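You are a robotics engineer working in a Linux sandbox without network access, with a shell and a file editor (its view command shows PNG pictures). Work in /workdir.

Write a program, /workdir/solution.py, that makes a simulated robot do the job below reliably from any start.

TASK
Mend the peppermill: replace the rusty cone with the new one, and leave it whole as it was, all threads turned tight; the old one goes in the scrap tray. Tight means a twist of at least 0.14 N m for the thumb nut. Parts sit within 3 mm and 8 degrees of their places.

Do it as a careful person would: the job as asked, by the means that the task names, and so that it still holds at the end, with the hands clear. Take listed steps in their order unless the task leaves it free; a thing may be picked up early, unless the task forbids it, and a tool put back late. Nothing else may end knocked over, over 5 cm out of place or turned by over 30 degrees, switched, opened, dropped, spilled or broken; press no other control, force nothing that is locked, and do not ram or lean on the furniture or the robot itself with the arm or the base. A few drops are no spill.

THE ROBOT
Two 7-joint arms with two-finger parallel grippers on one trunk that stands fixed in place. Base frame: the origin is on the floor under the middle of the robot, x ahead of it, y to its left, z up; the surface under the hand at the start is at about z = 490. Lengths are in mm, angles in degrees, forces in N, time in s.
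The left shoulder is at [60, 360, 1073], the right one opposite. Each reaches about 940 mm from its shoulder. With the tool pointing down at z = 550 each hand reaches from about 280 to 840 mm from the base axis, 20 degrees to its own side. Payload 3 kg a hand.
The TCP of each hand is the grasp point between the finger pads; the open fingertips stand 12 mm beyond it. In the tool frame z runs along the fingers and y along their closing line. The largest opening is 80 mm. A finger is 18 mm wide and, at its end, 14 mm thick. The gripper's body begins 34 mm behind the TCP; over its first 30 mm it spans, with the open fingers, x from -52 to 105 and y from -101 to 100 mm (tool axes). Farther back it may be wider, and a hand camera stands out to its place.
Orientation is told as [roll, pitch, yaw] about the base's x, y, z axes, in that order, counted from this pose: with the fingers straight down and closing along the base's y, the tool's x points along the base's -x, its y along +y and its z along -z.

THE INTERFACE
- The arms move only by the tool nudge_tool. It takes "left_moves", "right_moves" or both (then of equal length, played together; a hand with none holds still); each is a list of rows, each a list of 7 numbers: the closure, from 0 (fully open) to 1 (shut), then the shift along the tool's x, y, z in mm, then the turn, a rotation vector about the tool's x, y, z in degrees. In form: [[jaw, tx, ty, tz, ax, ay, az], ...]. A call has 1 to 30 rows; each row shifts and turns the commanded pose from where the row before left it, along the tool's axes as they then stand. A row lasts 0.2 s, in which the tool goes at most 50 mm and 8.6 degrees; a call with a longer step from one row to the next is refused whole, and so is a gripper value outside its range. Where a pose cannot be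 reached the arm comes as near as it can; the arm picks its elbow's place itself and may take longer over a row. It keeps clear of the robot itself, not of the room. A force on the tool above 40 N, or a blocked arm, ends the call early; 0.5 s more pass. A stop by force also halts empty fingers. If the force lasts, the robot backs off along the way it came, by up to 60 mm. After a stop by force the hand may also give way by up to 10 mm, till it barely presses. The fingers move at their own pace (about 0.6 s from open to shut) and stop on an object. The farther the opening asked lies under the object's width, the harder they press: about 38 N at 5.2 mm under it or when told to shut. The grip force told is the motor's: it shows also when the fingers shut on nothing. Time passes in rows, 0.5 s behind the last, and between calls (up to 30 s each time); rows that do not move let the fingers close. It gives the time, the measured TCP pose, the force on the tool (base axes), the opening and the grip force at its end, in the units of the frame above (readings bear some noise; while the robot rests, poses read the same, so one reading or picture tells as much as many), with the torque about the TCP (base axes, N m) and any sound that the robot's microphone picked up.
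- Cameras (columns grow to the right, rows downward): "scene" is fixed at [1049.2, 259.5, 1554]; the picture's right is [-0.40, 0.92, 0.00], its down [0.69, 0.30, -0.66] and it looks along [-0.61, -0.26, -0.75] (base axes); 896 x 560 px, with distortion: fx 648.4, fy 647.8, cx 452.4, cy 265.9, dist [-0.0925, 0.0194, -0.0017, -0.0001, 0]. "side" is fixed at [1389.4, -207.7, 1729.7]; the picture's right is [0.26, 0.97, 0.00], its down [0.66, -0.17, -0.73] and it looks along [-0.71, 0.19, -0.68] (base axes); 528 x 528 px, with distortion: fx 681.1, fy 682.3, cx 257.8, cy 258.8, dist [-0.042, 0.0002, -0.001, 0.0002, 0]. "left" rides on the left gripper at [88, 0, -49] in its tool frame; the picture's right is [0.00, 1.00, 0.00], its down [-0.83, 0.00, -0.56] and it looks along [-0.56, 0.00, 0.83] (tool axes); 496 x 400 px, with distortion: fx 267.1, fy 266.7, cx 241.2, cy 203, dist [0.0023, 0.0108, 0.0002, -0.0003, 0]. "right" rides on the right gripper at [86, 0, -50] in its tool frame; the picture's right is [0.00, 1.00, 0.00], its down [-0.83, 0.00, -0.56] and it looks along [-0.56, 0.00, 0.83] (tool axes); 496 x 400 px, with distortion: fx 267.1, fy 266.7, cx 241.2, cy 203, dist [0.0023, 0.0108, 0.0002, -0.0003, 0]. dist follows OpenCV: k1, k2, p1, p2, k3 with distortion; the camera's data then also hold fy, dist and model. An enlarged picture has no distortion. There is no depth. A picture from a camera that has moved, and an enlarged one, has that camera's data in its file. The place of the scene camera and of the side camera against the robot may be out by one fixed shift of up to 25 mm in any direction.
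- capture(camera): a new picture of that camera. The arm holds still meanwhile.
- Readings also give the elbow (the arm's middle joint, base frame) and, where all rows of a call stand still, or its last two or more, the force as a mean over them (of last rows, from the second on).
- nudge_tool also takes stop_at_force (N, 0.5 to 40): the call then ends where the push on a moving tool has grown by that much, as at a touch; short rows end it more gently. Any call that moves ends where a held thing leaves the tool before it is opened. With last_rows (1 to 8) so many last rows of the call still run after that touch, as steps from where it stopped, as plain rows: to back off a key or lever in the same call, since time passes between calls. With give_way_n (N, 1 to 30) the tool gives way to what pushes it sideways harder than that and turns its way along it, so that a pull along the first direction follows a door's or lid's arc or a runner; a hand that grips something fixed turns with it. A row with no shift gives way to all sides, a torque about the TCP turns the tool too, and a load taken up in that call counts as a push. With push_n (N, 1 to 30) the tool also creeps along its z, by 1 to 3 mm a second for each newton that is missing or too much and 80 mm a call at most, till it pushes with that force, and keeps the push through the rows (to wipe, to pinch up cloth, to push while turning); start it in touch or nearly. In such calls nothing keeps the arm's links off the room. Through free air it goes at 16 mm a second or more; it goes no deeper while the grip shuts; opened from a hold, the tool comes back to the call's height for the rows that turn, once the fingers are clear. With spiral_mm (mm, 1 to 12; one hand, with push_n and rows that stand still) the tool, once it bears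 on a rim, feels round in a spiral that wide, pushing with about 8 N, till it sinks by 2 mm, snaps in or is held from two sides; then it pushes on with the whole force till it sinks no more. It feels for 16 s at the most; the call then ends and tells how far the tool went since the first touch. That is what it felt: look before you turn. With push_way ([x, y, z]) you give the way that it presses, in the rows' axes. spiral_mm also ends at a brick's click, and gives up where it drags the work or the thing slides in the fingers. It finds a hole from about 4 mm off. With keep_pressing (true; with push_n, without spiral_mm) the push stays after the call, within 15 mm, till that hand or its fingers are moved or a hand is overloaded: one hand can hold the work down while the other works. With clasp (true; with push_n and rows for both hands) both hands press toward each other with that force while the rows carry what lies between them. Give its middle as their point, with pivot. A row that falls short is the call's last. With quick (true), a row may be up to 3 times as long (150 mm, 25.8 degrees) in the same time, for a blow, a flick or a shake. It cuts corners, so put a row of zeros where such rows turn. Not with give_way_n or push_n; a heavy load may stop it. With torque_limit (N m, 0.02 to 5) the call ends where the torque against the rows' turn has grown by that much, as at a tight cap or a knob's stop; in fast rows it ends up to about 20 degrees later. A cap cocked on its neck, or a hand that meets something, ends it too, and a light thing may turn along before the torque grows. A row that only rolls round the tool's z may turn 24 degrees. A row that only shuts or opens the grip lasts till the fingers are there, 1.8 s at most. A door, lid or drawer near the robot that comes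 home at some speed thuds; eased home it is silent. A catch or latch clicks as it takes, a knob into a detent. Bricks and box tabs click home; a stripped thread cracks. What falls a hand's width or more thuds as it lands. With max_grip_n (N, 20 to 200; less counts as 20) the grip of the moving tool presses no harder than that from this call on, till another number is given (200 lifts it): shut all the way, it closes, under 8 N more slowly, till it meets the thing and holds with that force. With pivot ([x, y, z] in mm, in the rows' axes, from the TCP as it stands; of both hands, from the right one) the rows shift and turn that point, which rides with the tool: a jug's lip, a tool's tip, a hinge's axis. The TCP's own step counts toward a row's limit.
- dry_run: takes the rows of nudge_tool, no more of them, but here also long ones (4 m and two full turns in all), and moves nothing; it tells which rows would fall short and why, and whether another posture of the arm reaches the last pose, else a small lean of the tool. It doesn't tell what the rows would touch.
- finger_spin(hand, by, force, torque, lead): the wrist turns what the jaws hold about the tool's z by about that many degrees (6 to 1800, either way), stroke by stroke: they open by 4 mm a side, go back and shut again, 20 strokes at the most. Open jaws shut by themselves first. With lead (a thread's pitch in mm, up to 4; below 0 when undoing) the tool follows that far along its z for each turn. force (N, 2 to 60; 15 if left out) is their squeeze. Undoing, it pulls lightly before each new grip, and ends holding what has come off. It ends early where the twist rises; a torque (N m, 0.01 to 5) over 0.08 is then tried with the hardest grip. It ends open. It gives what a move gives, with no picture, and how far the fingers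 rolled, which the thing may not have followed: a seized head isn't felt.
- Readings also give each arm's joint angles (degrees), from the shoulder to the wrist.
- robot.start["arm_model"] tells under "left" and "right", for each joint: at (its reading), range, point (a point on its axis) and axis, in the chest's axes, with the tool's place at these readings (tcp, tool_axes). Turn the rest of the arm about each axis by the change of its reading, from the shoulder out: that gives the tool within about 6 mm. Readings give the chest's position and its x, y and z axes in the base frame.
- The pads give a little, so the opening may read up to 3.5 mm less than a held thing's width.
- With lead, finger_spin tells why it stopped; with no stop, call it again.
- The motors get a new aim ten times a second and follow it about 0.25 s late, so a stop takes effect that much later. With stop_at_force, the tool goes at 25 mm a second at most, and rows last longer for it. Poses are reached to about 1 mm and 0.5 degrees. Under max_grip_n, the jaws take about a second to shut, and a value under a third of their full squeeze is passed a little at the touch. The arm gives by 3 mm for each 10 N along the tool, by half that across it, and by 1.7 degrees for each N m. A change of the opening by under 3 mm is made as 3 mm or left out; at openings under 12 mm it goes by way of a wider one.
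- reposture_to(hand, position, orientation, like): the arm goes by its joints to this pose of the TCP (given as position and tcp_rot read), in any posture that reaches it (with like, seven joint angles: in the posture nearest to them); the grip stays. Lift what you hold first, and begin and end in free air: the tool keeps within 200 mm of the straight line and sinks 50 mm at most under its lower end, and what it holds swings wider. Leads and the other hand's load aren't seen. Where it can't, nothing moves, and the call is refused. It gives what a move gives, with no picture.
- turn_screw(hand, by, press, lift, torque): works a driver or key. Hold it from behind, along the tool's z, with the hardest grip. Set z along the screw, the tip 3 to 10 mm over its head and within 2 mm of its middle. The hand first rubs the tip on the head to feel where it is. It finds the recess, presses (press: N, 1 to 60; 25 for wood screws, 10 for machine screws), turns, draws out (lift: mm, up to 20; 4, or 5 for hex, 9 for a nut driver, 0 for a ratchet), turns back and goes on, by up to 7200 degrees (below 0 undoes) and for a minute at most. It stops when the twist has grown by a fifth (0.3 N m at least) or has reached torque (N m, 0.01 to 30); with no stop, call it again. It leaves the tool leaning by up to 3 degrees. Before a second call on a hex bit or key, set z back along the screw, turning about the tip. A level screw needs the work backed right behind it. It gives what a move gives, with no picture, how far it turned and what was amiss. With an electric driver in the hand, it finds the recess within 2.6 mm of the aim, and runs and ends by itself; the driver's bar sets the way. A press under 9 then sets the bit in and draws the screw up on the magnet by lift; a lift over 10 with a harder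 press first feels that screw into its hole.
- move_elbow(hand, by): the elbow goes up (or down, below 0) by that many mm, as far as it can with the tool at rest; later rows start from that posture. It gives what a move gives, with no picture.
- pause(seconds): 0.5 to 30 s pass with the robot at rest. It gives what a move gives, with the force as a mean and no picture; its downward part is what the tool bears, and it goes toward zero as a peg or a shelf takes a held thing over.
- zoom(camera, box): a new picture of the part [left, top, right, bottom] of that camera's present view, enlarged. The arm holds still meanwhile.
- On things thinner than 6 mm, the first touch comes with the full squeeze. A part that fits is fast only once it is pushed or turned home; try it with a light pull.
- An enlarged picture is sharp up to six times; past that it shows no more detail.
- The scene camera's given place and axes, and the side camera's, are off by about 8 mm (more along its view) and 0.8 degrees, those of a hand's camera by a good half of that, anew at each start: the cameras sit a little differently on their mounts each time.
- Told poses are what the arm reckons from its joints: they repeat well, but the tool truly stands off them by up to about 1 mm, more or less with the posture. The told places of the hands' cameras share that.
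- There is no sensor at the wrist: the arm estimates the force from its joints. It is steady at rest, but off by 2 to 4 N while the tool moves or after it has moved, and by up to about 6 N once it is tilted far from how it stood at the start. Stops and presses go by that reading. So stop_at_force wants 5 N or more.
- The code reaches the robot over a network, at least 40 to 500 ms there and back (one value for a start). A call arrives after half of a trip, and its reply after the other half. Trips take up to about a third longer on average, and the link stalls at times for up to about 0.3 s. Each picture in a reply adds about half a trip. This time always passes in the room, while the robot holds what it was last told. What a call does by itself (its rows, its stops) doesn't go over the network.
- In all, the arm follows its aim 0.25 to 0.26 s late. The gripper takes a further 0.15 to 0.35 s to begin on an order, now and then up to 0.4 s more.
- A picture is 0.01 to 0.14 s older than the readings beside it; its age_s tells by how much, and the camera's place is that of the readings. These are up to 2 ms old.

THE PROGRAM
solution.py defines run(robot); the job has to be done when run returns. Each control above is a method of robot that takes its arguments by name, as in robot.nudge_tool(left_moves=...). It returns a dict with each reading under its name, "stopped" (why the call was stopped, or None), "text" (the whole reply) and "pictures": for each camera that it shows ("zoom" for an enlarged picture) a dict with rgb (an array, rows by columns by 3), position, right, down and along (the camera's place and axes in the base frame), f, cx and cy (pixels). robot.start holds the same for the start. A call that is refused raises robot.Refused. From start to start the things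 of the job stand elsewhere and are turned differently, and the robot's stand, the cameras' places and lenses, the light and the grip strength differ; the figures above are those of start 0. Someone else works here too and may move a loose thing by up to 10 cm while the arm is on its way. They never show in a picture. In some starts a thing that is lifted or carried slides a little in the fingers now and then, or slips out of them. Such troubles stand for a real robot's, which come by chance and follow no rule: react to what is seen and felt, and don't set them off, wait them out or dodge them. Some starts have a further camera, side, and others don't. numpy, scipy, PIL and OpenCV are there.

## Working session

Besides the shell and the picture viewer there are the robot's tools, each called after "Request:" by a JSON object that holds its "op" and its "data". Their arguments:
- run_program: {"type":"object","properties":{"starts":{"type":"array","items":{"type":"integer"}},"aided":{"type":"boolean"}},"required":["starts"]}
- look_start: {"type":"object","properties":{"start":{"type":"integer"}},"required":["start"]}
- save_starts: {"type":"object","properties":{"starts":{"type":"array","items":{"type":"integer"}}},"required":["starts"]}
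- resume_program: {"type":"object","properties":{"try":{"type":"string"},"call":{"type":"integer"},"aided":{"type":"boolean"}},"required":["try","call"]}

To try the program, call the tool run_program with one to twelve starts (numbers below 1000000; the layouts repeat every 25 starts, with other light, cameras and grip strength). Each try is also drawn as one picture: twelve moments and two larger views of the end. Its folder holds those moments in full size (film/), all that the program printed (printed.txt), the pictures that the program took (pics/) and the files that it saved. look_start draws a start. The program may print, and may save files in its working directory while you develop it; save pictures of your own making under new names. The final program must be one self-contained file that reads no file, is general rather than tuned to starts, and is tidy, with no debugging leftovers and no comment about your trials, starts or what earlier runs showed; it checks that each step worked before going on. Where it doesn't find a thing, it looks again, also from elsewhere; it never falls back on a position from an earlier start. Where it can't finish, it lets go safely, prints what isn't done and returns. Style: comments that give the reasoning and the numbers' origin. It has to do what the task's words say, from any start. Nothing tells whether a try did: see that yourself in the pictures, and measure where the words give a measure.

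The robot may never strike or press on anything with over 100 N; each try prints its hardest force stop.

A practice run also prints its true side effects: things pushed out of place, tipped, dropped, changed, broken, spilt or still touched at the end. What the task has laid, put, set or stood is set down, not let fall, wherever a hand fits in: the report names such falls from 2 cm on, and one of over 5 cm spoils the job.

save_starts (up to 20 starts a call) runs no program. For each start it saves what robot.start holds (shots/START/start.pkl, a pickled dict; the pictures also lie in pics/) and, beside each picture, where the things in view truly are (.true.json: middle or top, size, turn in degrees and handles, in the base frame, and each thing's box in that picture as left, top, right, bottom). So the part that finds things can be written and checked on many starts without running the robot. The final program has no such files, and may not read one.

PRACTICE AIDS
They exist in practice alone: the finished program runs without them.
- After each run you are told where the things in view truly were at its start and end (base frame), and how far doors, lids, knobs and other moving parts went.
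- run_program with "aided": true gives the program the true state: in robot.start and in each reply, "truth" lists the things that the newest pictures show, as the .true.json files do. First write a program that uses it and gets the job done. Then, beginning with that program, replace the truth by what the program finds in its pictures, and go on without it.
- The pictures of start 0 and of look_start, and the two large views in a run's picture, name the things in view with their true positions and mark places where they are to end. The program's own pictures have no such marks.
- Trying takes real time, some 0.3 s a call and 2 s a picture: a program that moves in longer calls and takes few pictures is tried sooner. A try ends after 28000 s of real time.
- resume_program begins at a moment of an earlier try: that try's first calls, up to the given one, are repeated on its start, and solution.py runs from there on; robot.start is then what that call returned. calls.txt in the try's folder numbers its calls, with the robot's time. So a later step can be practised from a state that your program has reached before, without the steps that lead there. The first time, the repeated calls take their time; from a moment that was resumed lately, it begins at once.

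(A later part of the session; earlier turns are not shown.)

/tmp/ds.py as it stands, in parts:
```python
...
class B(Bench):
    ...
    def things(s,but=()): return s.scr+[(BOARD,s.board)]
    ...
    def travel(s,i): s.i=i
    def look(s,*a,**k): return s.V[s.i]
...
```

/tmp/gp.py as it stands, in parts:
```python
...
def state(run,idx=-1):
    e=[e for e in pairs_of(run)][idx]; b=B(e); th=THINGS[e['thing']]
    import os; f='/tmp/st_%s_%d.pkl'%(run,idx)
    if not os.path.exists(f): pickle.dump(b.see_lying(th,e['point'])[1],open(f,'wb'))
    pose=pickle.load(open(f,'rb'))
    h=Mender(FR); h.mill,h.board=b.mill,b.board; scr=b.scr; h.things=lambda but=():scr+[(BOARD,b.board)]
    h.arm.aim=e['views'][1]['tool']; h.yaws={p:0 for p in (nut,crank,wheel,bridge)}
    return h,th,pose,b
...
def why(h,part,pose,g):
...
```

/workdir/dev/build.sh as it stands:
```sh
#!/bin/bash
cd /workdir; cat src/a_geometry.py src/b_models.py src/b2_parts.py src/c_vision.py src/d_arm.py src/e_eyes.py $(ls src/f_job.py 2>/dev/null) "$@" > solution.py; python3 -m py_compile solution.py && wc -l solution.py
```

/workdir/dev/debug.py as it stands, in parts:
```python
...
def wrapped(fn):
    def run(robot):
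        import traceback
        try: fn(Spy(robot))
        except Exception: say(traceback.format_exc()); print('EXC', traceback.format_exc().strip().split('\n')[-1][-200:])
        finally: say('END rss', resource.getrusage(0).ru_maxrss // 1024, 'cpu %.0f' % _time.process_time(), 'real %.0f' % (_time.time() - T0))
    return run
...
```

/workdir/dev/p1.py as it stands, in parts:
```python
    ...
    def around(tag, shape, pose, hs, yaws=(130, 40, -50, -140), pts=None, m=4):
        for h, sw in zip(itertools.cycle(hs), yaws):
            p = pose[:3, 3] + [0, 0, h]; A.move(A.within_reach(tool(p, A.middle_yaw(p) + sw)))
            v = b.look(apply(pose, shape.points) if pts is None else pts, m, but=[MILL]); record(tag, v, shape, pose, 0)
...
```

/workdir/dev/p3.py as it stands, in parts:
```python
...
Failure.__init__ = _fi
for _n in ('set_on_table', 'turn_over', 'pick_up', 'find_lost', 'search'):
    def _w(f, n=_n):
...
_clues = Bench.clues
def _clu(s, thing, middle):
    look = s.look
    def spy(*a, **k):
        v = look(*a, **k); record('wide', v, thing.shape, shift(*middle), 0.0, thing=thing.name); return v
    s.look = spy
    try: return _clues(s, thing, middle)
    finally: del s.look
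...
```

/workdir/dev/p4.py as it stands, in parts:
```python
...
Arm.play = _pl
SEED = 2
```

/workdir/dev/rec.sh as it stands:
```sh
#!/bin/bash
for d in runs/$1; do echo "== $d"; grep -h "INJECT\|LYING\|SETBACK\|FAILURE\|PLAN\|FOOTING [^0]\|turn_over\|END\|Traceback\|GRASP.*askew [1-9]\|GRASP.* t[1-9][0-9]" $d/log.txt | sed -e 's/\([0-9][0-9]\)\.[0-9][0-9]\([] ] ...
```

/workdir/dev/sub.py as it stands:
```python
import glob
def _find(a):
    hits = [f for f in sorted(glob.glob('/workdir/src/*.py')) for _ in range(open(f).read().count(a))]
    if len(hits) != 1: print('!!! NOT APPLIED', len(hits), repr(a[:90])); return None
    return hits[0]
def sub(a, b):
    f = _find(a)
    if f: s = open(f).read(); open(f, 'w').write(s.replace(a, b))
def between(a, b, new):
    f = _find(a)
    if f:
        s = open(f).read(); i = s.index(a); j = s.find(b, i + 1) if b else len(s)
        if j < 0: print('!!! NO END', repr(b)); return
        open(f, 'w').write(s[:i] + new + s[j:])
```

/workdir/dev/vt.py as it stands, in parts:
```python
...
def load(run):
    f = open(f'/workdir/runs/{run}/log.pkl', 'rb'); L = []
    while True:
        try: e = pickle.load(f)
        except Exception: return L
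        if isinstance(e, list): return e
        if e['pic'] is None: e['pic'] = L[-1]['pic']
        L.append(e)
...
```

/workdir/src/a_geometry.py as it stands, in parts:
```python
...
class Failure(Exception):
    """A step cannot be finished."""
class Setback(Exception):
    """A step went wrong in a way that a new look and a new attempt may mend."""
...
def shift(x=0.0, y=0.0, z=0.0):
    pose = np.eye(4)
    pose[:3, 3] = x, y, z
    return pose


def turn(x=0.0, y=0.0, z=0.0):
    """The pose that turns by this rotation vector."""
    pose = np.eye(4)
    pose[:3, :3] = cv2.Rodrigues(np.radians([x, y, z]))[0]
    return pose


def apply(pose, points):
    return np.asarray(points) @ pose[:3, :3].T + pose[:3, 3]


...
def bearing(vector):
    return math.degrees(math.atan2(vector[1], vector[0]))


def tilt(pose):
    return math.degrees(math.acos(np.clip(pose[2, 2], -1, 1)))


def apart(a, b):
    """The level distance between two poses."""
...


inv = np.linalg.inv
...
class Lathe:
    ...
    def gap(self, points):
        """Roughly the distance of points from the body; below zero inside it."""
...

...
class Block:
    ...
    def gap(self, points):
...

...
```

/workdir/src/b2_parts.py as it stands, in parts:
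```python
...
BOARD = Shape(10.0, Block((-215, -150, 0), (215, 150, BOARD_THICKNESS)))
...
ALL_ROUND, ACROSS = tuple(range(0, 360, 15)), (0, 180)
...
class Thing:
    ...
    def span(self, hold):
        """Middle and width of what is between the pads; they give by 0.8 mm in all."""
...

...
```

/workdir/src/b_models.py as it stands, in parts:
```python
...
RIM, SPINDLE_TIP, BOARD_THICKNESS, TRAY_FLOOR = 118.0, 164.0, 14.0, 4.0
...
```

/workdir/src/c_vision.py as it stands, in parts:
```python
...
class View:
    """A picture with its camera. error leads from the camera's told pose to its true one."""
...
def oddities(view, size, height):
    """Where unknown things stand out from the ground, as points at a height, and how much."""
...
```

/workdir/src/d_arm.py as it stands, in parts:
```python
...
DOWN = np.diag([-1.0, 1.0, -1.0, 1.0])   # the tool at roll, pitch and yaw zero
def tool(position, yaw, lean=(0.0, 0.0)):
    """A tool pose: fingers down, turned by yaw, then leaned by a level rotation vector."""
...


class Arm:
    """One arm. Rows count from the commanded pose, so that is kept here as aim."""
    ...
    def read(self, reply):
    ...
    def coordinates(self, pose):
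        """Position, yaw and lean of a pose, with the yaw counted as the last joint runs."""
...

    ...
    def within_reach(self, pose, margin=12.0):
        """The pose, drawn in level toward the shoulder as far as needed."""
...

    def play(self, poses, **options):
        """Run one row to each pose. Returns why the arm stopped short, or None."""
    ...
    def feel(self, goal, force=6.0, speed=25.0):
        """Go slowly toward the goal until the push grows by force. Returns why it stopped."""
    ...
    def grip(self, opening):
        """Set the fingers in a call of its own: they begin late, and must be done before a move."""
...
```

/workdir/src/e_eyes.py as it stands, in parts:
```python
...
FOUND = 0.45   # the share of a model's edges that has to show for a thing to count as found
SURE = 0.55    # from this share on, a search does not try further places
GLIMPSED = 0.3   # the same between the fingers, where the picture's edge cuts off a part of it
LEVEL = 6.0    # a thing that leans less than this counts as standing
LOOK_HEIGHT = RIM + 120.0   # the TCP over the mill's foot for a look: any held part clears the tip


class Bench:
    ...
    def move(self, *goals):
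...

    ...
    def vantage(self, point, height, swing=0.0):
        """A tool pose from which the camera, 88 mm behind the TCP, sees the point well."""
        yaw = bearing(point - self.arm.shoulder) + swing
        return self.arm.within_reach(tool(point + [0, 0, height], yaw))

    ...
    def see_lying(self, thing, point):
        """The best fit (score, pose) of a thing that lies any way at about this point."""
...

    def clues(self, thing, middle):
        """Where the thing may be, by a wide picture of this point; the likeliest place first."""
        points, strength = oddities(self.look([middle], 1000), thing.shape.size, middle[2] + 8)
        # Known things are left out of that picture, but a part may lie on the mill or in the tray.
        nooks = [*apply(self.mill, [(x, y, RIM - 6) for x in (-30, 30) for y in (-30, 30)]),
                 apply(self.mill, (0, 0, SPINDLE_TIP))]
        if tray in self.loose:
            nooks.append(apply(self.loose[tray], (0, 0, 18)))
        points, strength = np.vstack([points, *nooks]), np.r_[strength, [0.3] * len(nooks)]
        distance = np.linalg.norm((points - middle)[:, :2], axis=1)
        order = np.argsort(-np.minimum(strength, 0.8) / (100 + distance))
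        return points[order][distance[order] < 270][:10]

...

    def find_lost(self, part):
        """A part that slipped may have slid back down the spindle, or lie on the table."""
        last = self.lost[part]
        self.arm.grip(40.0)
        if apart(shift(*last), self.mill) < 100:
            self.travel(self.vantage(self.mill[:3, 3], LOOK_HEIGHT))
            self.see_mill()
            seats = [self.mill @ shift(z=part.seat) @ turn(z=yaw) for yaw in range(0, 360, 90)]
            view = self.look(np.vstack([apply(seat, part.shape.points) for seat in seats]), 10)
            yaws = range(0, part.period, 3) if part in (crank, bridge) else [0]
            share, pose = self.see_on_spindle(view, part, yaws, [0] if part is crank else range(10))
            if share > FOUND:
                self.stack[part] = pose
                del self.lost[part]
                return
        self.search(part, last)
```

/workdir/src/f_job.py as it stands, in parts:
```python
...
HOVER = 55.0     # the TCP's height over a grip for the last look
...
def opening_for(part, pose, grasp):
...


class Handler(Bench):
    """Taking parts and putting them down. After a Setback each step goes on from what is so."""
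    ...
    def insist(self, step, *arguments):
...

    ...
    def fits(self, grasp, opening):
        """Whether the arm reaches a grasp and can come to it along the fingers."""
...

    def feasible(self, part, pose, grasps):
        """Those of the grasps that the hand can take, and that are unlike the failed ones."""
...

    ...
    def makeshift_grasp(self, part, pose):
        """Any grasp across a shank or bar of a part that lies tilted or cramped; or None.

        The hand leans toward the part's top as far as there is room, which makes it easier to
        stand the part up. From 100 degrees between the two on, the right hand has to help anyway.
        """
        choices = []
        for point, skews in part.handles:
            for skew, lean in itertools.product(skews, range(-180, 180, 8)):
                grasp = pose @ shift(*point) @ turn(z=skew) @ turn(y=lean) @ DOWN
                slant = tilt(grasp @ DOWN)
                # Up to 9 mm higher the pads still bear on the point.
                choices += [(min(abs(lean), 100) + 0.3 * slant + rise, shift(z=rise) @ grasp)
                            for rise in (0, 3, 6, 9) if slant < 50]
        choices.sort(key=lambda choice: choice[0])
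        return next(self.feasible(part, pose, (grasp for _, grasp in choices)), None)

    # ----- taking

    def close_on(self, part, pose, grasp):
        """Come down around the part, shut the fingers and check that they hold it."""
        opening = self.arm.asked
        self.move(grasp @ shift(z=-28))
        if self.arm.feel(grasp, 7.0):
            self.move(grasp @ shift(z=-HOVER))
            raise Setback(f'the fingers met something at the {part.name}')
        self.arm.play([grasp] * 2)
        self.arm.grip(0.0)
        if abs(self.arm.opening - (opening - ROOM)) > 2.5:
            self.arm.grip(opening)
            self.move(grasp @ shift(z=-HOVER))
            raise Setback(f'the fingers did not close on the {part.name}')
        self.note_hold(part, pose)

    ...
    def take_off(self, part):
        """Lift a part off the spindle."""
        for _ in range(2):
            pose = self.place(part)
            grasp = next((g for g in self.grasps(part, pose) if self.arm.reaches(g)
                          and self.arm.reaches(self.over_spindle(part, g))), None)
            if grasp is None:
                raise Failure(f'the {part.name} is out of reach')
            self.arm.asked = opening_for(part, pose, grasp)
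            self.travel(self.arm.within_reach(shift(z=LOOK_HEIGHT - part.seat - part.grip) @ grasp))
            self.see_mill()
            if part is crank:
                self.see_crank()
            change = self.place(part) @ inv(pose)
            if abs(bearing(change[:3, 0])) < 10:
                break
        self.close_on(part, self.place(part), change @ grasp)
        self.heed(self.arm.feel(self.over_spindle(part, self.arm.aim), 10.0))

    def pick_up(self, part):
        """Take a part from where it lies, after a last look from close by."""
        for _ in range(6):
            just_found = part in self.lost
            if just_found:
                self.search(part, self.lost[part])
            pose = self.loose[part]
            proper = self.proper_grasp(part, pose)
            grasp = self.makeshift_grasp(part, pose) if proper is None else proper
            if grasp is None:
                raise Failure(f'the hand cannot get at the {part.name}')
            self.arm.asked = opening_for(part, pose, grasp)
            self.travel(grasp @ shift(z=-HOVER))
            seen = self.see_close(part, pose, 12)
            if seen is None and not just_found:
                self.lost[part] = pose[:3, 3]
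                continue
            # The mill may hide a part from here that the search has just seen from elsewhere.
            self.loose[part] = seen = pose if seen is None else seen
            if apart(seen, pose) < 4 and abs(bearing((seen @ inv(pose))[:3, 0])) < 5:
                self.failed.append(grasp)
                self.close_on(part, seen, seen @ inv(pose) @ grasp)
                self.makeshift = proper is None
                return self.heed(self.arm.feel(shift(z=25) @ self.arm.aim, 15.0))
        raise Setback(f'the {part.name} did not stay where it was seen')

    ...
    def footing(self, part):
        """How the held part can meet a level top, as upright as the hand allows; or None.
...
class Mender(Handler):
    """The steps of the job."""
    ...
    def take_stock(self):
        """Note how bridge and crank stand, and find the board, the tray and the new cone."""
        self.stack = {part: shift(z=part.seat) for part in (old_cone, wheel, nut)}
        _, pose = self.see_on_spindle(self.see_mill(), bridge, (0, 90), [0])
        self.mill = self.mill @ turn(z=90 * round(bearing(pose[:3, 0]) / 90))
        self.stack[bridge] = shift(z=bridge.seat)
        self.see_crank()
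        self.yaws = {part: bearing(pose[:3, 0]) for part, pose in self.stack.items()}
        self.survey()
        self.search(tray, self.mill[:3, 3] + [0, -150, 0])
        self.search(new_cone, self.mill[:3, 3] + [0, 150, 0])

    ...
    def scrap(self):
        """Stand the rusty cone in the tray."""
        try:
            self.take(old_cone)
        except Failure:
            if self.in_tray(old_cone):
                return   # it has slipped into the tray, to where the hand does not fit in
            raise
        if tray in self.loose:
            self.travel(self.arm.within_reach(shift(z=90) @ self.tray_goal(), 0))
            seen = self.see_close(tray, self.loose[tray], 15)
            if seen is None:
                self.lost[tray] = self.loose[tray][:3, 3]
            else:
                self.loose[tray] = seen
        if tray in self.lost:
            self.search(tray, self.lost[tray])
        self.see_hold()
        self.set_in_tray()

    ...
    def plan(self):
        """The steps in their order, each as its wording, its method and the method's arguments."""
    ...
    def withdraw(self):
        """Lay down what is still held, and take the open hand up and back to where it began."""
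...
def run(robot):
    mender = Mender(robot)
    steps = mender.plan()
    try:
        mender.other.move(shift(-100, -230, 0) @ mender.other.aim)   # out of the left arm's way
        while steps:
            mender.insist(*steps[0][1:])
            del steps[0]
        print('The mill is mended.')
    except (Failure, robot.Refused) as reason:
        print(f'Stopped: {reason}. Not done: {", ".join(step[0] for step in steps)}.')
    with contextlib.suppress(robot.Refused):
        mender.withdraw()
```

```bash
cd /workdir && cat > /tmp/t20.py <<'EOF'
exec(open('/tmp/gp.py').read())
for run in ('024_start14','024_start8'):
    h,part,pose,b=state(run); print(run,part.name,ypr(inv(h.mill)@pose), 'ends', apply(inv(h.mill)@pose,[(56,0,3),(-56,0,3)]).round(0))
    for point,skews in part.handles:
        for skew in skews:
            row=[]
            for lean in range(-180,180,8):
                g=pose@shift(*point)@turn(z=skew)@turn(y=lean)@DOWN
                if tilt(g@DOWN)<50 and lean%16==12 or tilt(g@DOWN)<20:
                    row.append('%d:'%lean+'/'.join('%s%s'%(w[0][:1]+w[0][5:7],w[1] or '') for w in (why(h,part,pose,shift(z=r)@g) for r in (3,9))))
            print(point[0],skew,' '.join(row))
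EOF
python3 /tmp/t20.py
```

```text
024_start14 bridge [  1.7   16.44 124.78   0.15  36.8 ] ends [[ 58.  18. 128.]
 [-54.  18. 127.]]
0 0 -36:s/s -20:s/s -4:s/s 12:s/s 28:s/s
0 180 -36:s/s -20:s/s -4:s/s 12:s/s 28:s/s
27 0 -36:s/s -20:s/s -4:s/s 12:s/s 28:s/s
27 180 -36:s/s -20:s/s -4:s/s 12:s/s 28:s/s
-27 0 -36:s/s -20:s/s -4:s/s 12:s/s 28:s/s
-27 180 -36:s/s -20:s/s -4:s/s 12:s/s 28:s/s
44 0 -36:s/s -20:s/s -4:s/s 12:s/s 28:s/s
44 180 -36:s/s -20:s/s -4:s/s 12:s/s 28:s/s
-44 0 -36:s/s -20:s/s -4:s/s 12:s/s 28:s/s
-44 180 -36:s/s -20:s/s -4:s/s 12:s/s 28:s/s
024_start8 bridge [ 55.77 237.95  -0.42 -32.37 169.89] ends [[103. 208.   2.]
 [  9. 267.  -9.]]
0 0 -180:fta-7.2/s -172:fta-8.2/s -164:fta-8.9/s -148:fta-9.4/s 140:pta-10.9/s 156:fta-8.6/s 164:fta-7.8/s 172:fta-6.7/s
0 180 -180:fta-7.2/s -172:fta-6.7/s -164:fta-7.8/s -156:fta-8.6/s -148:fta-9.1/s -132:s/s 140:pta-32.2/s 156:fta-9.3/s 172:fta-8.2/s
27 0 -180:fta-4.0/s -172:fta-5.0/s -164:fta-5.7/s -148:fta-6.2/s 140:pta-8.2/s 156:fta-5.4/s 164:fta-4.6/s 172:fta-3.5/s
27 180 -180:fta-4.0/s -172:fta-3.5/s -164:fta-4.6/s -156:fta-5.4/s -148:fta-5.9/s -132:fta-6.1/s 140:pta-29.5/s 156:fta-6.1/s 172:fta-5.0/s
-27 0 -180:fta-9.4/s -172:fta-10.4/s -164:fta-11.0/s -148:fta-11.6/s 140:pta-13.6/s 156:fta-10.8/s 164:fta-10.0/s 172:fta-8.9/s
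-27 180 -180:fta-9.4/s -172:fta-8.9/s -164:fta-10.0/s -156:fta-10.8/s -148:fta-11.3/s -132:s/s 140:pta-34.9/s 156:fta-11.4/s 172:fta-10.4/s
44 0 -180:fBO-6.9/s -172:fBO-6.0/s -164:fBO-5.8/s -148:fBO-6.3/s 140:pta-6.6/s 156:fBO-5.9/s 164:fBO-6.7/s 172:fBO-7.0/s
44 180 -180:fBO-6.9/s -172:fBO-7.0/s -164:fBO-6.7/s -156:fBO-5.9/s -148:fBO-5.4/s -132:fBO-5.5/s 140:s/s 156:fBO-6.6/s 172:fBO-6.0/s
-44 0 -180:fta-11.1/s -172:fta-12.1/s -164:fta-12.7/s -148:fta-13.2/s 140:s/s 156:fta-12.5/s 164:fta-11.7/s 172:fta-10.6/s
-44 180 -180:fta-11.1/s -172:fta-10.6/s -164:fta-11.7/s -156:fta-12.5/s -148:fta-13.0/s -132:s/s 140:pta-36.6/s 156:fta-13.1/s 172:fta-12.1/s
```

```bash
cd /workdir && cat > /tmp/ed.py <<'EOF'
exec(open('/workdir/dev/sub.py').read())
between('''        choices = []
        for point, skews in part.handles:''','''    # ----- taking''','''        choices = []
        for point, skews in part.handles:
            # The pads' friction also holds a shank that lies 20 degrees askew between them.
            for skew, lean, askew in itertools.product(skews, range(-180, 180, 8), (0, 20, -20)):
                grasp = pose @ shift(*point) @ turn(z=skew) @ turn(y=lean) @ DOWN @ turn(x=askew)
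                slant = tilt(grasp @ DOWN)
                cost = min(abs(lean), 100) + 0.3 * slant + 3 * abs(askew)
                # Up to 10 mm higher the fingertips still reach past the point.
                choices += [(cost + rise**2 / 3, shift(z=rise) @ grasp)
                            for rise in (0, 3, 6, 8, 10) if slant < 50]
        choices.sort(key=lambda choice: choice[0])
        centred = (grasp @ shift(y=part.span(inv(grasp) @ pose)[0]) for _, grasp in choices)
        return next(self.feasible(part, pose, centred), None)

''')
sub('''        if self.arm.feel(grasp, 7.0):
            self.move(grasp @ shift(z=-HOVER))
            raise Setback(f'the fingers met something at the {part.name}')
        self.arm.play([grasp] * 2)
''','''        # A touch on the last 3 mm is only the fingertips meeting what the part lies on.
        if self.arm.feel(grasp, 7.0) and (inv(self.arm.aim) @ grasp)[2, 3] > 3:
            self.move(grasp @ shift(z=-HOVER))
            raise Setback(f'the fingers met something at the {part.name}')
        self.arm.play([self.arm.aim] * 2)
''')
sub('''            if grasp is None:
                raise Failure(f'the hand cannot get at the {part.name}')
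            self.arm.asked = opening_for(part, pose, grasp)
            self.travel(grasp @ shift(z=-HOVER))
''','''            if (grasp is None or len(self.failed) > 1) and self.drag(part, pose):
                continue
            if grasp is None:
                raise Failure(f'the hand cannot get at the {part.name}')
            self.arm.asked = opening_for(part, pose, grasp)
            self.travel(grasp @ shift(z=-HOVER))
''')
sub('''    def pick_up(self, part):
''','''    def drag(self, part, pose):
        """Draw a cramped part 60 mm into the open under the shut fingertips, if there is a way."""
        points, others = apply(pose, part.shape.points), self.things(but=[part, BOARD])

        def room(step, things):
            return min(shape.gap(apply(inv(at), points + step + [0, 0, 3])).min()
                       for shape, at in things)

        steps = [step for step in (60 * turn(z=way)[:3, 0] for way in ALL_ROUND)
                 if all(room(share * step, self.things(but=[part])) > 0 for share in (0.3, 0.6, 1))]
        steps.sort(key=lambda step: -room(step, others))
        for lean, step, (handle, _), yaw in itertools.product((0, 20, 40), steps[:6], part.handles,
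                                                              ALL_ROUND):
            x, y, _ = apply(pose, handle)
            top = points[np.hypot(*(points[:, :2] - [x, y]).T) < 18, 2].max()
            touch = shift(x, y, top + 7) @ turn(z=yaw) @ turn(y=lean) @ DOWN @ shift(z=-12)
            if all(self.fits(shift(*(share * step)) @ touch, 0) for share in (0, 0.5, 1)):
                self.arm.asked = 0.0
                self.travel(touch @ shift(z=-HOVER))
                self.move(touch @ shift(z=-10))
                del self.loose[part]
                self.lost[part], self.failed = np.array([x, y, top]) + step, []
                if self.arm.feel(shift(z=-20) @ touch, 6.0, 10.0):
                    # Another millimetre makes 3 N, and the pads grip better than the table does.
                    self.move(shift(z=-1) @ self.arm.aim)
                    self.arm.feel(shift(*step) @ self.arm.aim, 10.0)
                self.move(self.arm.aim @ shift(z=-HOVER))
                self.arm.grip(40.0)
                return True
        return False

    def pick_up(self, part):
''')
between('''    def clues(self''','''    def find_lost''','''    def clues(self, thing, middle, fallen):
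        """Where the thing may be, by a wide picture of this point; the likeliest place first."""
        points, strength = oddities(self.look([middle], 1000), thing.shape.size, middle[2] + 8)
        if fallen:   # known things are left out of that picture, but it may lie on or in them
            nooks = [*apply(self.mill, [(x, y, RIM - 6) for x in (-30, 30) for y in (-30, 30)]),
                     apply(self.mill, (0, 0, SPINDLE_TIP))]
            if tray in self.loose:
                nooks.append(apply(self.loose[tray], (0, 0, 18)))
            points, strength = np.vstack([points, *nooks]), np.r_[strength, [0.3] * len(nooks)]
        distance = np.linalg.norm((points - middle)[:, :2], axis=1)
        order = np.argsort(-np.minimum(strength, 0.8) / (100 + distance))
        return points[order][distance[order] < 270][:10]

    def follow_clues(self, thing, middle, fallen, tried):
        """Yield the fits (score, pose) of a thing at the clues around a point, from two sides."""
        for swing in (0, -130):
            self.travel(self.vantage(middle, 300, swing))
            for point in self.clues(thing, middle, fallen):
                if all(np.linalg.norm(point - old) > 0.7 * thing.shape.size for old in tried):
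                    tried.append(point)
                    score, pose = self.see_lying(thing, point)
                    yield score, pose
                    if score > GLIMPSED:   # a look that is centred on it may show more
                        yield self.see_lying(thing, apply(pose, thing.shape.middle))

    def search(self, thing, around, fallen=True):
        """Look for a thing near a point, then farther out."""
        self.searches += 1
        if self.searches > 24:
            raise Failure(f'the {thing.name} keeps getting lost')
        self.loose.pop(thing, None)
        self.lost[thing] = around
        best, tried = (LIKELY, None), []
        for offset in (0, 0), (0, 250), (0, -250), (-220, 0), (200, 0), (-220, 300), (-220, -300):
            middle = np.array([*(around[:2] + offset), self.mill[2, 3]])
            if apart(shift(*middle), shift(*self.arm.shoulder)) > 1000:
                continue
            for hit in self.follow_clues(thing, middle, fallen, tried):
                best = max(best, hit, key=lambda hit: hit[0])
                if best[0] > SURE:
                    break
            if best[1] is not None:
                self.loose[thing] = best[1]
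                del self.lost[thing]
                return
        raise Failure(f'the {thing.name} was not found')

''')
sub('''SURE = 0.55    # from this share on, a search does not try further places
GLIMPSED = 0.3   # the same between the fingers, where the picture's edge cuts off a part of it
''','''GLIMPSED = 0.3   # the same between the fingers, where the picture's edge cuts off a part of it
LIKELY = 0.4   # the same over two views; bare table or another thing gives up to 0.35
SURE = 0.52    # from this share on, a search does not try further places
''')
sub('''        yaw = bearing(point - self.arm.shoulder) + swing
        return self.arm.within_reach(tool(point + [0, 0, height], yaw))''','''        # It stays off the robot's trunk and off the waiting right hand.
        point = np.maximum(point + [0, 0, height], (350, -280, 0))
        return self.arm.within_reach(tool(point, bearing(point - self.arm.shoulder) + swing))''')
sub('''        self.search(tray, self.mill[:3, 3] + [0, -150, 0])
        self.search(new_cone, self.mill[:3, 3] + [0, 150, 0])''','''        self.search(tray, self.mill[:3, 3] + [0, -150, 0], fallen=False)
        self.search(new_cone, self.mill[:3, 3] + [0, 150, 0], fallen=False)''')
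sub('''            self.search(tray, self.lost[tray])''','''            self.search(tray, self.lost[tray], fallen=False)''')
sub('''        mender.other.move(shift(-100, -230, 0) @ mender.other.aim)   # out of the left arm's way
''','''        # The right hand waits out of the left arm's way.
        mender.other.move(tool((400, -560, mender.other.aim[2, 3]), 0))
''')
EOF
python3 /tmp/ed.py
python3 - <<'EOF'
s=open('/workdir/dev/p3.py').read()
s=s.replace("def _clu(s, thing, middle):","def _clu(s, thing, middle, fallen):").replace("_clues(s, thing, middle)","_clues(s, thing, middle, fallen)")
s=s.replace("'turn_over', 'pick_up',","'turn_over', 'pick_up', 'drag',")
open('/workdir/dev/p3.py','w').write(s)
s=open('/workdir/dev/rec.sh').read().replace("turn_over","turn_over\\|DO drag")
open('/workdir/dev/rec.sh','w').write(s)
EOF
cat > /tmp/t21.py <<'EOF'
exec(open('/tmp/gp.py').read())
import time
for run in ('024_start5','024_start8','024_start16','024_start14'):
    h,part,pose,b=state(run); del h.things; 
    scr=b.scr; h.loose={part:pose}
    h.things=lambda but=():scr+([] if BOARD in but else [(BOARD,b.board)])+([(part.shape,pose)] if part in h.loose and part not in but else [])
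    t=time.time(); g=h.makeshift_grasp(part,pose)
    print(run,part.name,'%.1fs'%(time.time()-t), None if g is None else (h.arm.coordinates(g).round(0), apply(inv(pose),g[:3,3]).round(1), 'askew',round(tilt(inv(g)@pose@DOWN)), 'foot', (setattr(h,'hold',inv(g)@pose), None if h.footing(part) is None else round(tilt(h.footing(part))))[1]))
    h.travel=lambda p: print('   travel',h.arm.coordinates(p).round(0)); h.move=lambda *a:None; h.arm.grip=lambda o:None
    h.arm.feel=lambda *a: False
    t=time.time(); print('   drag',h.drag(part,pose), h.lost.get(part,0)-pose[:3,3], '%.1fs'%(time.time()-t))
EOF
python3 /tmp/t21.py
```

```text
024_start5 bridge 3.1s (array([ 715.,  273.,  801., -160.,   12.,  -34.]), array([-44.,   0.,  16.]), 'askew', 36, 'foot', 0)
   travel [756. 288. 872.  60.   0.   0.]
   drag True [-15.53  57.96  13.  ] 0.1s
024_start8 bridge 1.7s (array([ 610.,  187.,  789., -152.,   -8.,   -2.]), array([27.8, -0. , -1.9]), 'askew', 172, 'foot', None)
   travel [587. 173. 861.   0.   0.   0.]
   drag True [-14.59  57.49   2.86] 0.1s
024_start16 setting wheel 2.6s (array([539.,  76., 793.,  18.,  -7., -13.]), array([-2. ,  3.5, 11.8]), 'askew', 20, 'foot', 0)
   travel [ 502.   96.  857. -210.  -20.  -35.]
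   drag True [-45.07 -42.45  17.64] 1.3s
024_start14 bridge 1.5s (array([655.,  12., 921., -67.,  37., -26.]), array([44.1,  0. , 14. ]), 'askew', 28, 'foot', 0)
   travel [ 670.  -29. 1002.    0.    0.    0.]
   drag True [-61.44 -16.4   18.78] 0.1s
```

```bash
cd /workdir && cat > /tmp/ed.py <<'EOF'
exec(open('/workdir/dev/sub.py').read())
sub('''        steps.sort(key=lambda step: -room(step, others))
        for lean, step, (handle, _), yaw in itertools.product((0, 20, 40), steps[:6], part.handles,
                                                              ALL_ROUND):
''','''        # The palm needs 110 mm of room at most; beyond that, nearer to the robot is better.
        steps.sort(key=lambda step: apart(shift(*step) @ pose, shift(*self.arm.shoulder)) / 4
                   - min(room(step, others), 110))
        for lean, step, (handle, _), yaw in itertools.product((0, -20, 20, 40), steps[:6],
                                                              part.handles, ALL_ROUND):
''')
sub('''            if (grasp is None or len(self.failed) > 1) and self.drag(part, pose):
                continue
''','''            # A part that stands upright, and not up on the mill, lacks nothing but room.
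            cramped = proper is None and tilt(pose) < LEVEL and pose[2, 3] < self.mill[2, 3] + 3
            if (cramped or grasp is None or len(self.failed) > 1) and self.drag(part, pose):
                continue
''')
EOF
python3 /tmp/ed.py
cat > dev/p5.py <<'EOF'

# ---- dev: state dumps and resuming
_THINGS = {t.name: t for t in (nut, crank, wheel, bridge, old_cone, new_cone, tray)}
class _P(pickle.Pickler):
    def persistent_id(s, o): return o.name if isinstance(o, Thing) else None
class _U(pickle.Unpickler):
    def persistent_load(s, n): return _THINGS[n]
def _dump(s):
    if s.arm.side != 'left' or s.bare is None: return
    d = {k: v for k, v in vars(s).items() if k not in ('robot', 'arm', 'other', 'bare', 'lens')}
    d['_arms'] = [{k: v for k, v in vars(a).items() if k != 'robot'} for a in (s.arm, s.other)]
    d['_lens'] = {k: getattr(s.lens, k) for k in ('focal', 'centre', 'limit')}
    d['_bare'] = dict(zip(s.bare.__code__.co_freevars, [c.cell_contents for c in s.bare.__closure__]))
    d['_step'] = STATE.get('step')
    _P(open('state_%d.pkl' % STATE['calls'], 'wb')).dump(d)
_in5 = Handler.insist
def _i5(s, step, *a):
    for i, st in enumerate(s.plan()):
        if st[1].__name__ == step.__name__ and tuple(st[2:]) == a: STATE['step'] = i
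    return _in5(s, step, *a)
Handler.insist = _i5
for _c, _n in ((Bench, 'find_lost'), (Handler, 'proper_grasp')):
    def _w(f, n=_n):
        def g(s, *a): _dump(s); return f(s, *a)
        return g
    setattr(_c, _n, _w(getattr(_c, _n)))
def resume(path, last=99):
    def go(robot):
        d = _U(open(path, 'rb')).load(); m = Mender.__new__(Mender); STATE['bench'] = m; m.robot = robot
        m.arm, m.other = Arm.__new__(Arm), Arm.__new__(Arm)
        for a, v in zip((m.arm, m.other), d.pop('_arms')): vars(a).update(v); a.robot = robot
        m.lens = View.__new__(View); vars(m.lens).update(d.pop('_lens'))
        def mk(room, origin, cell): return lambda points: map_coordinates(room, ((points[:, :2] - origin) / cell + 1).T[::-1], order=1)
        m.bare = mk(**d.pop('_bare')); i = d.pop('_step'); vars(m).update(d)
        try:
            for st in m.plan()[i:i + last]: m.insist(*st[1:])
            print('resumed steps done')
        except Failure as e: print('Stopped', e)
        m.withdraw()
    return wrapped(go)
EOF
sed -i 's/SEED = 2/SEED = 3/' dev/p4.py; dev/build.sh dev/debug.py dev/p3.py dev/p4.py dev/p5.py; python3 /tmp/t21.py
```

```text
2053 solution.py
024_start5 bridge 3.0s (array([ 715.,  273.,  801., -160.,   12.,  -34.]), array([-44.,   0.,  16.]), 'askew', 36, 'foot', 0)
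   travel [756. 288. 872.  60.   0.   0.]
   drag True [-42.43  42.43  13.  ] 0.1s
024_start8 bridge 1.7s (array([ 610.,  187.,  789., -152.,   -8.,   -2.]), array([27.8, -0. , -1.9]), 'askew', 172, 'foot', None)
   travel [587. 173. 861.   0.   0.   0.]
   drag True [-29.06  51.49   2.86] 0.1s
024_start16 setting wheel 2.6s (array([539.,  76., 793.,  18.,  -7., -13.]), array([-2. ,  3.5, 11.8]), 'askew', 20, 'foot', 0)
   travel [516.  74. 868.   0.   0. -20.]
   drag True [-54.61 -30.02  17.64] 0.7s
024_start14 bridge 1.5s (array([655.,  12., 921., -67.,  37., -26.]), array([44.1,  0. , 14. ]), 'askew', 28, 'foot', 0)
   travel [ 670.  -29. 1002.    0.    0.    0.]
   drag True [-63.49  -0.87  18.78] 0.1s
```

Request:
{"op": "run_program", "data": {"starts": [5,8,14,16,3,7], "aided": true}}

```text
start 5: the program ran to its end; ended at 766 s after 341 calls; force stops 0; side effects: none; picture: runs/026_start5/film.png
truly, at the start (base frame, mm): peppermill middle [805.0, 150.0, 866.0], turned -110.0 degrees; new cone middle [724.0, 280.0, 806.0], turned -92.0 degrees; mill bridge middle [810.0, 149.0, 908.0], turned -110.0 degrees; setting wheel middle [810.0, 149.0, 921.0], turned -110.0 degrees; mill crank middle [796.0, 111.0, 946.0], turned -110.0 degrees; thumb nut middle [810.0, 149.0, 951.0], turned -110.0 degrees; rusty cone middle [810.0, 149.0, 894.0], turned -110.0 degrees; scrap tray top [677.0, -27.0, 788.0], turned -92.0 degrees; scrap tray middle [677.0, -27.0, 795.0], turned -92.0 degrees
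truly, at the end (base frame, mm): peppermill middle [804.0, 150.0, 866.0], turned -110.0 degrees; new cone middle [808.0, 149.0, 894.0], turned -91.0 degrees; mill bridge middle [809.0, 149.0, 908.0], turned 70.0 degrees; setting wheel middle [808.0, 149.0, 921.0], turned -109.0 degrees; mill crank middle [794.0, 111.0, 945.0], turned -110.0 degrees; thumb nut middle [783.0, 151.0, 899.0], turned 72.0 degrees; rusty cone middle [677.0, -27.0, 810.0], turned -110.0 degrees; scrap tray top [677.0, -27.0, 788.0], turned -92.0 degrees
Trying again: the thumb nut slipped out of the fingers.
Trying again: the bridge slipped out of the fingers.
Trying again: the new cone slipped out of the fingers.
Trying again: the crank slipped out of the fingers.
Trying again: the crank did not meet the table where it should.
Trying again: the thumb nut slipped out of the fingers.
Stopped: the hand cannot get at the thumb nut. Not done: screw the thumb nut on tight.

start 8: the program ran to its end; ended at 1218 s after 509 calls; force stops 0; side effects: mill crank was dropped, not set down; mill wheel was dropped, not set down; peppermill was dropped, not set down; mill nut was dropped, not set down; picture: runs/026_start8/film.png
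truly, at the start (base frame, mm): peppermill middle [768.0, 14.0, 866.0], turned -118.0 degrees; new cone middle [789.0, 163.0, 806.0], turned -138.0 degrees; mill bridge middle [771.0, 12.0, 908.0], turned -118.0 degrees; setting wheel middle [771.0, 12.0, 921.0], turned -118.0 degrees; mill crank middle [752.0, -24.0, 946.0], turned -118.0 degrees; thumb nut middle [771.0, 11.0, 951.0], turned -118.0 degrees; rusty cone middle [772.0, 12.0, 894.0], turned -118.0 degrees; scrap tray top [731.0, -153.0, 788.0], turned -87.0 degrees; scrap tray middle [731.0, -153.0, 795.0], turned -87.0 degrees
truly, at the end (base frame, mm): peppermill middle [729.0, 26.0, 866.0], turned -45.0 degrees; new cone middle [732.0, 29.0, 894.0], turned -61.0 degrees; mill bridge middle [732.0, 29.0, 908.0], turned -44.0 degrees; setting wheel middle [732.0, 29.0, 921.0], turned 60.0 degrees; mill crank middle [757.0, -3.0, 946.0], turned -53.0 degrees; thumb nut middle [732.0, 29.0, 951.0], turned 7.0 degrees; rusty cone middle [704.0, -153.0, 810.0], turned -117.0 degrees; scrap tray top [731.0, -153.0, 788.0], turned -87.0 degrees
Trying again: the thumb nut slipped out of the fingers.
Trying again: the setting wheel slipped out of the fingers.
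Trying again: the crank slipped out of the fingers.
Trying again: the crank did not meet the table where it should.
Stopped: the mill was not found again. Not done: screw the thumb nut on tight.

start 14: the program ran to its end; ended at 395 s after 176 calls; force stops 0; side effects: none; picture: runs/026_start14/film.png
truly, at the start (base frame, mm): peppermill middle [688.0, -26.0, 866.0], turned -76.0 degrees; new cone middle [727.0, 105.0, 806.0], turned -108.0 degrees; mill bridge middle [693.0, -25.0, 908.0], turned -76.0 degrees; setting wheel middle [693.0, -25.0, 921.0], turned -76.0 degrees; mill crank middle [702.0, -64.0, 946.0], turned -76.0 degrees; thumb nut middle [693.0, -25.0, 951.0], turned -76.0 degrees; rusty cone middle [693.0, -25.0, 894.0], turned -76.0 degrees; scrap tray top [676.0, -188.0, 788.0], turned -85.0 degrees; scrap tray middle [676.0, -188.0, 795.0], turned -85.0 degrees
truly, at the end (base frame, mm): peppermill middle [687.0, -26.0, 866.0], turned -76.0 degrees; new cone middle [727.0, 105.0, 806.0], turned -108.0 degrees; mill bridge middle [691.0, -25.0, 908.0], turned -76.0 degrees; setting wheel middle [691.0, -25.0, 921.0], turned -75.0 degrees; mill crank middle [443.0, -77.0, 789.0], turned -81.0 degrees; thumb nut middle [530.0, 8.0, 781.0], turned -161.0 degrees; rusty cone middle [691.0, -25.0, 894.0], turned -76.0 degrees; scrap tray top [676.0, -188.0, 788.0], turned -85.0 degrees
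Trying again: the crank slipped out of the fingers.
Trying again: the crank did not meet the table where it should.
Trying again: the crank did not meet the table where it should.
Trying again: the crank did not meet the table where it should.
Trying again: the crank did not meet the table where it should.
Trying again: the crank did not meet the table where it should.
Stopped: six attempts failed. Not done: take off the crank, take off the setting wheel, take off the bridge, put the rusty cone in the tray, put on the new cone, put on the bridge, put on the setting wheel, put on the crank, screw the thumb nut on tight.
Trying again: the crank did not meet the table where it should.

start 16: the program ran to its end; ended at 893 s after 325 calls; force stops 1, the hardest at 40 N; side effects: mill cone old was dropped, not set down; picture: runs/026_start16/film.png
truly, at the start (base frame, mm): peppermill middle [652.0, 98.0, 866.0], turned -69.0 degrees; new cone middle [701.0, 288.0, 806.0], turned -97.0 degrees; mill bridge middle [656.0, 100.0, 908.0], turned -69.0 degrees; setting wheel middle [656.0, 100.0, 921.0], turned -69.0 degrees; mill crank middle [670.0, 62.0, 946.0], turned -69.0 degrees; thumb nut middle [656.0, 100.0, 951.0], turned -69.0 degrees; rusty cone middle [656.0, 100.0, 894.0], turned -69.0 degrees; scrap tray top [625.0, -78.0, 788.0], turned -90.0 degrees; scrap tray middle [625.0, -78.0, 795.0], turned -90.0 degrees
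truly, at the end (base frame, mm): peppermill middle [651.0, 97.0, 866.0], turned -69.0 degrees; new cone middle [655.0, 99.0, 894.0], turned -96.0 degrees; mill bridge middle [656.0, 99.0, 908.0], turned -69.0 degrees; setting wheel middle [655.0, 99.0, 921.0], turned -69.0 degrees; mill crank middle [669.0, 60.0, 944.0], turned -70.0 degrees; thumb nut middle [624.0, 103.0, 906.0], turned -172.0 degrees; rusty cone middle [625.0, -78.0, 810.0], turned -65.0 degrees; scrap tray top [625.0, -78.0, 788.0], turned -90.0 degrees
Trying again: the rusty cone slipped out of the fingers.
Trying again: the rusty cone slipped out of the fingers.
Trying again: the crank slipped out of the fingers.
Trying again: the thumb nut slipped out of the fingers.
Stopped: the hand cannot get at the thumb nut. Not done: screw the thumb nut on tight.

start 3: the program ran to its end; ended at 1232 s after 383 calls; force stops 0; side effects: none; picture: runs/026_start3/film.png
truly, at the start (base frame, mm): peppermill middle [763.0, 182.0, 866.0], turned -95.0 degrees; new cone middle [743.0, 315.0, 806.0], turned 7.0 degrees; mill bridge middle [767.0, 181.0, 908.0], turned -95.0 degrees; setting wheel middle [767.0, 181.0, 921.0], turned -95.0 degrees; mill crank middle [763.0, 141.0, 946.0], turned -95.0 degrees; thumb nut middle [767.0, 181.0, 951.0], turned -95.0 degrees; rusty cone middle [767.0, 181.0, 894.0], turned -95.0 degrees; scrap tray top [685.0, -24.0, 788.0], turned -89.0 degrees; scrap tray middle [685.0, -24.0, 795.0], turned -89.0 degrees
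truly, at the end (base frame, mm): peppermill middle [763.0, 181.0, 866.0], turned -95.0 degrees; new cone middle [743.0, 315.0, 806.0], turned 7.0 degrees; mill bridge middle [767.0, 180.0, 908.0], turned -95.0 degrees; setting wheel middle [767.0, 181.0, 921.0], turned -95.0 degrees; mill crank middle [763.0, 140.0, 944.0], turned -95.0 degrees; thumb nut middle [678.0, 197.0, 795.0], turned 78.0 degrees; rusty cone middle [767.0, 181.0, 894.0], turned -95.0 degrees; scrap tray top [685.0, -24.0, 788.0], turned -89.0 degrees
Trying again: the thumb nut slipped out of the fingers.
Trying again: the thumb nut did not stay where it was seen.
Trying again: the thumb nut did not stay where it was seen.
Trying again: the thumb nut did not stay where it was seen.
Stopped: the thumb nut keeps getting lost. Not done: take off the thumb nut, take off the crank, take off the setting wheel, take off the bridge, put the rusty cone in the tray, put on the new cone, put on the bridge, put on the setting wheel, put on the crank, screw the thumb nut on tight.

start 7: the program ran to its end; ended at 881 s after 435 calls; force stops 0; side effects: mill wheel was dropped, not set down; mill nut was dropped, not set down; picture: runs/026_start7/film.png
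truly, at the start (base frame, mm): peppermill middle [725.0, 119.0, 866.0], turned -63.0 degrees; new cone middle [708.0, 250.0, 806.0], turned -168.0 degrees; mill bridge middle [729.0, 121.0, 908.0], turned -63.0 degrees; setting wheel middle [729.0, 121.0, 921.0], turned -63.0 degrees; mill crank middle [747.0, 86.0, 946.0], turned -63.0 degrees; thumb nut middle [729.0, 121.0, 951.0], turned -63.0 degrees; rusty cone middle [729.0, 122.0, 894.0], turned -63.0 degrees; scrap tray top [638.0, -58.0, 788.0], turned -88.0 degrees; scrap tray middle [638.0, -58.0, 795.0], turned -88.0 degrees; green work board middle [707.0, 103.0, 777.0], turned -88.0 degrees
truly, at the end (base frame, mm): peppermill middle [725.0, 120.0, 866.0], turned -63.0 degrees; new cone middle [729.0, 122.0, 894.0], turned -168.0 degrees; mill bridge middle [729.0, 122.0, 908.0], turned 117.0 degrees; setting wheel middle [729.0, 122.0, 921.0], turned 164.0 degrees; mill crank middle [747.0, 86.0, 945.0], turned -64.0 degrees; thumb nut middle [729.0, 122.0, 951.0], turned 144.0 degrees; rusty cone middle [638.0, -59.0, 810.0], turned -63.0 degrees; scrap tray top [638.0, -58.0, 788.0], turned -88.0 degrees; green work board middle [707.0, 103.0, 777.0], turned -88.0 degrees
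Trying again: the thumb nut slipped out of the fingers.
Trying again: the bridge slipped out of the fingers.
Trying again: the setting wheel slipped out of the fingers.
Trying again: the setting wheel slipped out of the fingers.
The mill is mended.
```

```bash
cd /workdir; dev/rec.sh '026_start[583]' 175 | grep -v "score 0\.[0-2]\|score -" | awk '!/LYING/ || (++n % 1 == 0)' | cut -c1-175 | head -90
```

```text
== runs/026_start3
26|62 LYING scrap tray at [753. -54. 792.] score 0.72 [685 -24 784 y91.4 t0] gap 0.0 truth [685, -24, 795] tilt 0 off [ 0.4 -0.6 0.1] 9s
32|81 LYING new cone at [752. 313. 792.] score 0.56 [743 315 784 y156.0 t0] gap 0.0 truth [743, 315, 806] tilt 0 off [0.8 0.5 0.2] 19s
89|206 INJECT thumb nut 15 of 43 at [-100.7 16 191]
91|213 SETBACK the thumb nut slipped out of the fingers
98|227 LYING thumb nut at [666. 199. 792.] score 0.83 [671 197 784 y80.1 t0] gap 0.0 truth [670, 199, 795] tilt 0 off [ 1.1 -1. 0.4] 11s
98|227 PLAN proper_grasp none 0.1
98|227 PLAN makeshift_grasp ok 7.9
98|227 DO drag thumb nut
111|272 LYING thumb nut at [666. 202. 792.] score 0.84 [671 197 784 y-142.3 t0] gap 0.0 truth [671, 198, 795] tilt 0 off [ 0.8 -0.1 0.4] 11s
111|272 PLAN proper_grasp none 0.2
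111|272 PLAN makeshift_grasp ok 6.4
111|272 DO drag thumb nut
124|317 LYING thumb nut at [666. 200. 792.] score 0.86 [671 198 784 y-120.2 t0] gap 0.0 truth [671, 198, 795] tilt 0 off [1. 0.1 0.4] 11s
124|317 PLAN proper_grasp none 0.1
124|317 PLAN makeshift_grasp ok 6.1
124|317 DO drag thumb nut
137|363 LYING thumb nut at [667. 200. 792.] score 0.84 [671 197 784 y42.4 t0] gap 0.0 truth [671, 198, 795] tilt 0 off [ 0.8 -0.1 0.4] 12s
137|363 PLAN proper_grasp none 0.2
137|363 PLAN makeshift_grasp ok 8.4
137|363 DO drag thumb nut
150|408 LYING thumb nut at [667. 200. 792.] score 0.86 [672 197 784 y159.7 t0] gap 0.0 truth [672, 198, 795] tilt 0 off [ 0.9 -0.6 0.4] 11s
150|408 PLAN proper_grasp none 0.2
150|408 PLAN makeshift_grasp ok 6.5
150|408 DO drag thumb nut
163|453 LYING thumb nut at [668. 200. 792.] score 0.84 [673 197 784 y-60.1 t0] gap 0.0 truth [673, 198, 795] tilt 0 off [ 0.3 -0.5 0.4] 10s
163|453 PLAN proper_grasp none 0.1
163|453 PLAN makeshift_grasp ok 8.0
163|453 DO drag thumb nut
170|486 SETBACK the thumb nut did not stay where it was seen
177|500 LYING thumb nut at [668. 200. 792.] score 0.84 [673 197 784 y-142.3 t0] gap 0.0 truth [673, 198, 795] tilt 0 off [ 0.4 -0.6 0.4] 11s
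177|500 PLAN proper_grasp none 0.2
177|500 PLAN makeshift_grasp ok 5.2
177|500 DO drag thumb nut
190|544 LYING thumb nut at [669. 201. 792.] score 0.86 [673 197 784 y-142.3 t0] gap 0.0 truth [673, 198, 795] tilt 0 off [ 0.5 -0.4 0.4] 11s
190|544 PLAN proper_grasp none 0.1
190|544 PLAN makeshift_grasp ok 4.7
190|544 DO drag thumb nut
203|590 LYING thumb nut at [669. 200. 792.] score 0.85 [673 197 784 y-60.1 t0] gap 0.0 truth [673, 198, 795] tilt 0 off [ 0.7 -0.6 0.4] 16s
203|590 PLAN proper_grasp none 0.3
203|590 PLAN makeshift_grasp ok 11.3
203|590 DO drag thumb nut
216|636 LYING thumb nut at [668. 200. 792.] score 0.84 [673 197 784 y20.2 t0] gap 0.0 truth [673, 198, 795] tilt 0 off [ 1. -0.8 0.4] 9s
216|636 PLAN proper_grasp none 0.1
216|636 PLAN makeshift_grasp ok 5.6
216|636 DO drag thumb nut
229|682 LYING thumb nut at [670. 200. 792.] score 0.85 [674 197 784 y60.0 t0] gap 0.0 truth [674, 198, 795] tilt 0 off [ 0.2 -0.7 0.4] 9s
229|682 PLAN proper_grasp none 0.1
229|682 PLAN makeshift_grasp ok 6.6
229|682 DO drag thumb nut
242|728 LYING thumb nut at [669. 199. 792.] score 0.85 [674 197 784 y159.7 t0] gap 0.0 truth [674, 198, 795] tilt 0 off [ 0.6 -0.7 0.4] 11s
242|728 PLAN proper_grasp none 0.1
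242|728 PLAN makeshift_grasp ok 10.9
242|728 DO drag thumb nut
249|763 SETBACK the thumb nut did not stay where it was seen
256|776 LYING thumb nut at [669. 198. 792.] score 0.86 [674 197 784 y-122.0 t0] gap 0.0 truth [674, 198, 795] tilt 0 off [ 0.6 -0.8 0.4] 15s
256|776 PLAN proper_grasp none 0.2
256|776 PLAN makeshift_grasp ok 6.4
256|776 DO drag thumb nut
269|824 LYING thumb nut at [670. 200. 792.] score 0.86 [674 197 784 y159.7 t0] gap 0.0 truth [674, 198, 795] tilt 0 off [ 0.9 -0.7 0.4] 11s
269|824 PLAN proper_grasp none 0.1
269|824 PLAN makeshift_grasp ok 6.5
269|824 DO drag thumb nut
282|871 LYING thumb nut at [669. 199. 792.] score 0.84 [675 197 784 y60.8 t0] gap 0.0 truth [675, 197, 795] tilt 0 off [0.1 0. 0.4] 10s
282|871 PLAN proper_grasp none 0.1
282|871 PLAN makeshift_grasp ok 6.0
282|871 DO drag thumb nut
295|918 LYING thumb nut at [670. 199. 792.] score 0.84 [676 196 784 y-121.8 t0] gap 0.0 truth [675, 197, 795] tilt 0 off [ 1.1 -0.3 0.4] 10s
295|918 PLAN proper_grasp none 0.1
295|918 PLAN makeshift_grasp ok 5.8
295|918 DO drag thumb nut
308|965 LYING thumb nut at [671. 200. 792.] score 0.85 [676 196 784 y-142.3 t0] gap 0.0 truth [676, 197, 795] tilt 0 off [ 0.3 -0.3 0.4] 10s
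308|965 PLAN proper_grasp none 0.1
308|965 PLAN makeshift_grasp ok 5.7
308|965 DO drag thumb nut
321|1011 LYING thumb nut at [671. 199. 792.] score 0.85 [676 196 784 y159.8 t0] gap 0.0 truth [676, 197, 795] tilt 0 off [ 0.8 -0.5 0.4] 10s
321|1011 PLAN proper_grasp none 0.1
321|1011 PLAN makeshift_grasp ok 5.0
321|1011 DO drag thumb nut
328|1043 SETBACK the thumb nut did not stay where it was seen
335|1056 LYING thumb nut at [672. 199. 792.] score 0.85 [677 196 784 y159.7 t0] gap 0.0 truth [676, 197, 795] tilt 0 off [ 1.3 -0.4 0.4] 9s
335|1056 PLAN proper_grasp none 0.1
335|1056 PLAN makeshift_grasp ok 5.3
335|1056 DO drag thumb nut
348|1102 LYING thumb nut at [671. 199. 792.] score 0.85 [677 196 784 y159.7 t0] gap 0.0 truth [677, 197, 795] tilt 0 off [ 0.4 -0.7 0.4] 10s
348|1102 PLAN proper_grasp none 0.1
348|1102 PLAN makeshift_grasp ok 5.1
348|1102 DO drag thumb nut
361|1146 LYING thumb nut at [673. 199. 792.] score 0.85 [678 196 784 y60.0 t0] gap 0.0 truth [678, 197, 795] tilt 0 off [ 0.2 -0.6 0.4] 10s
361|1146 PLAN proper_grasp none 0.1
```

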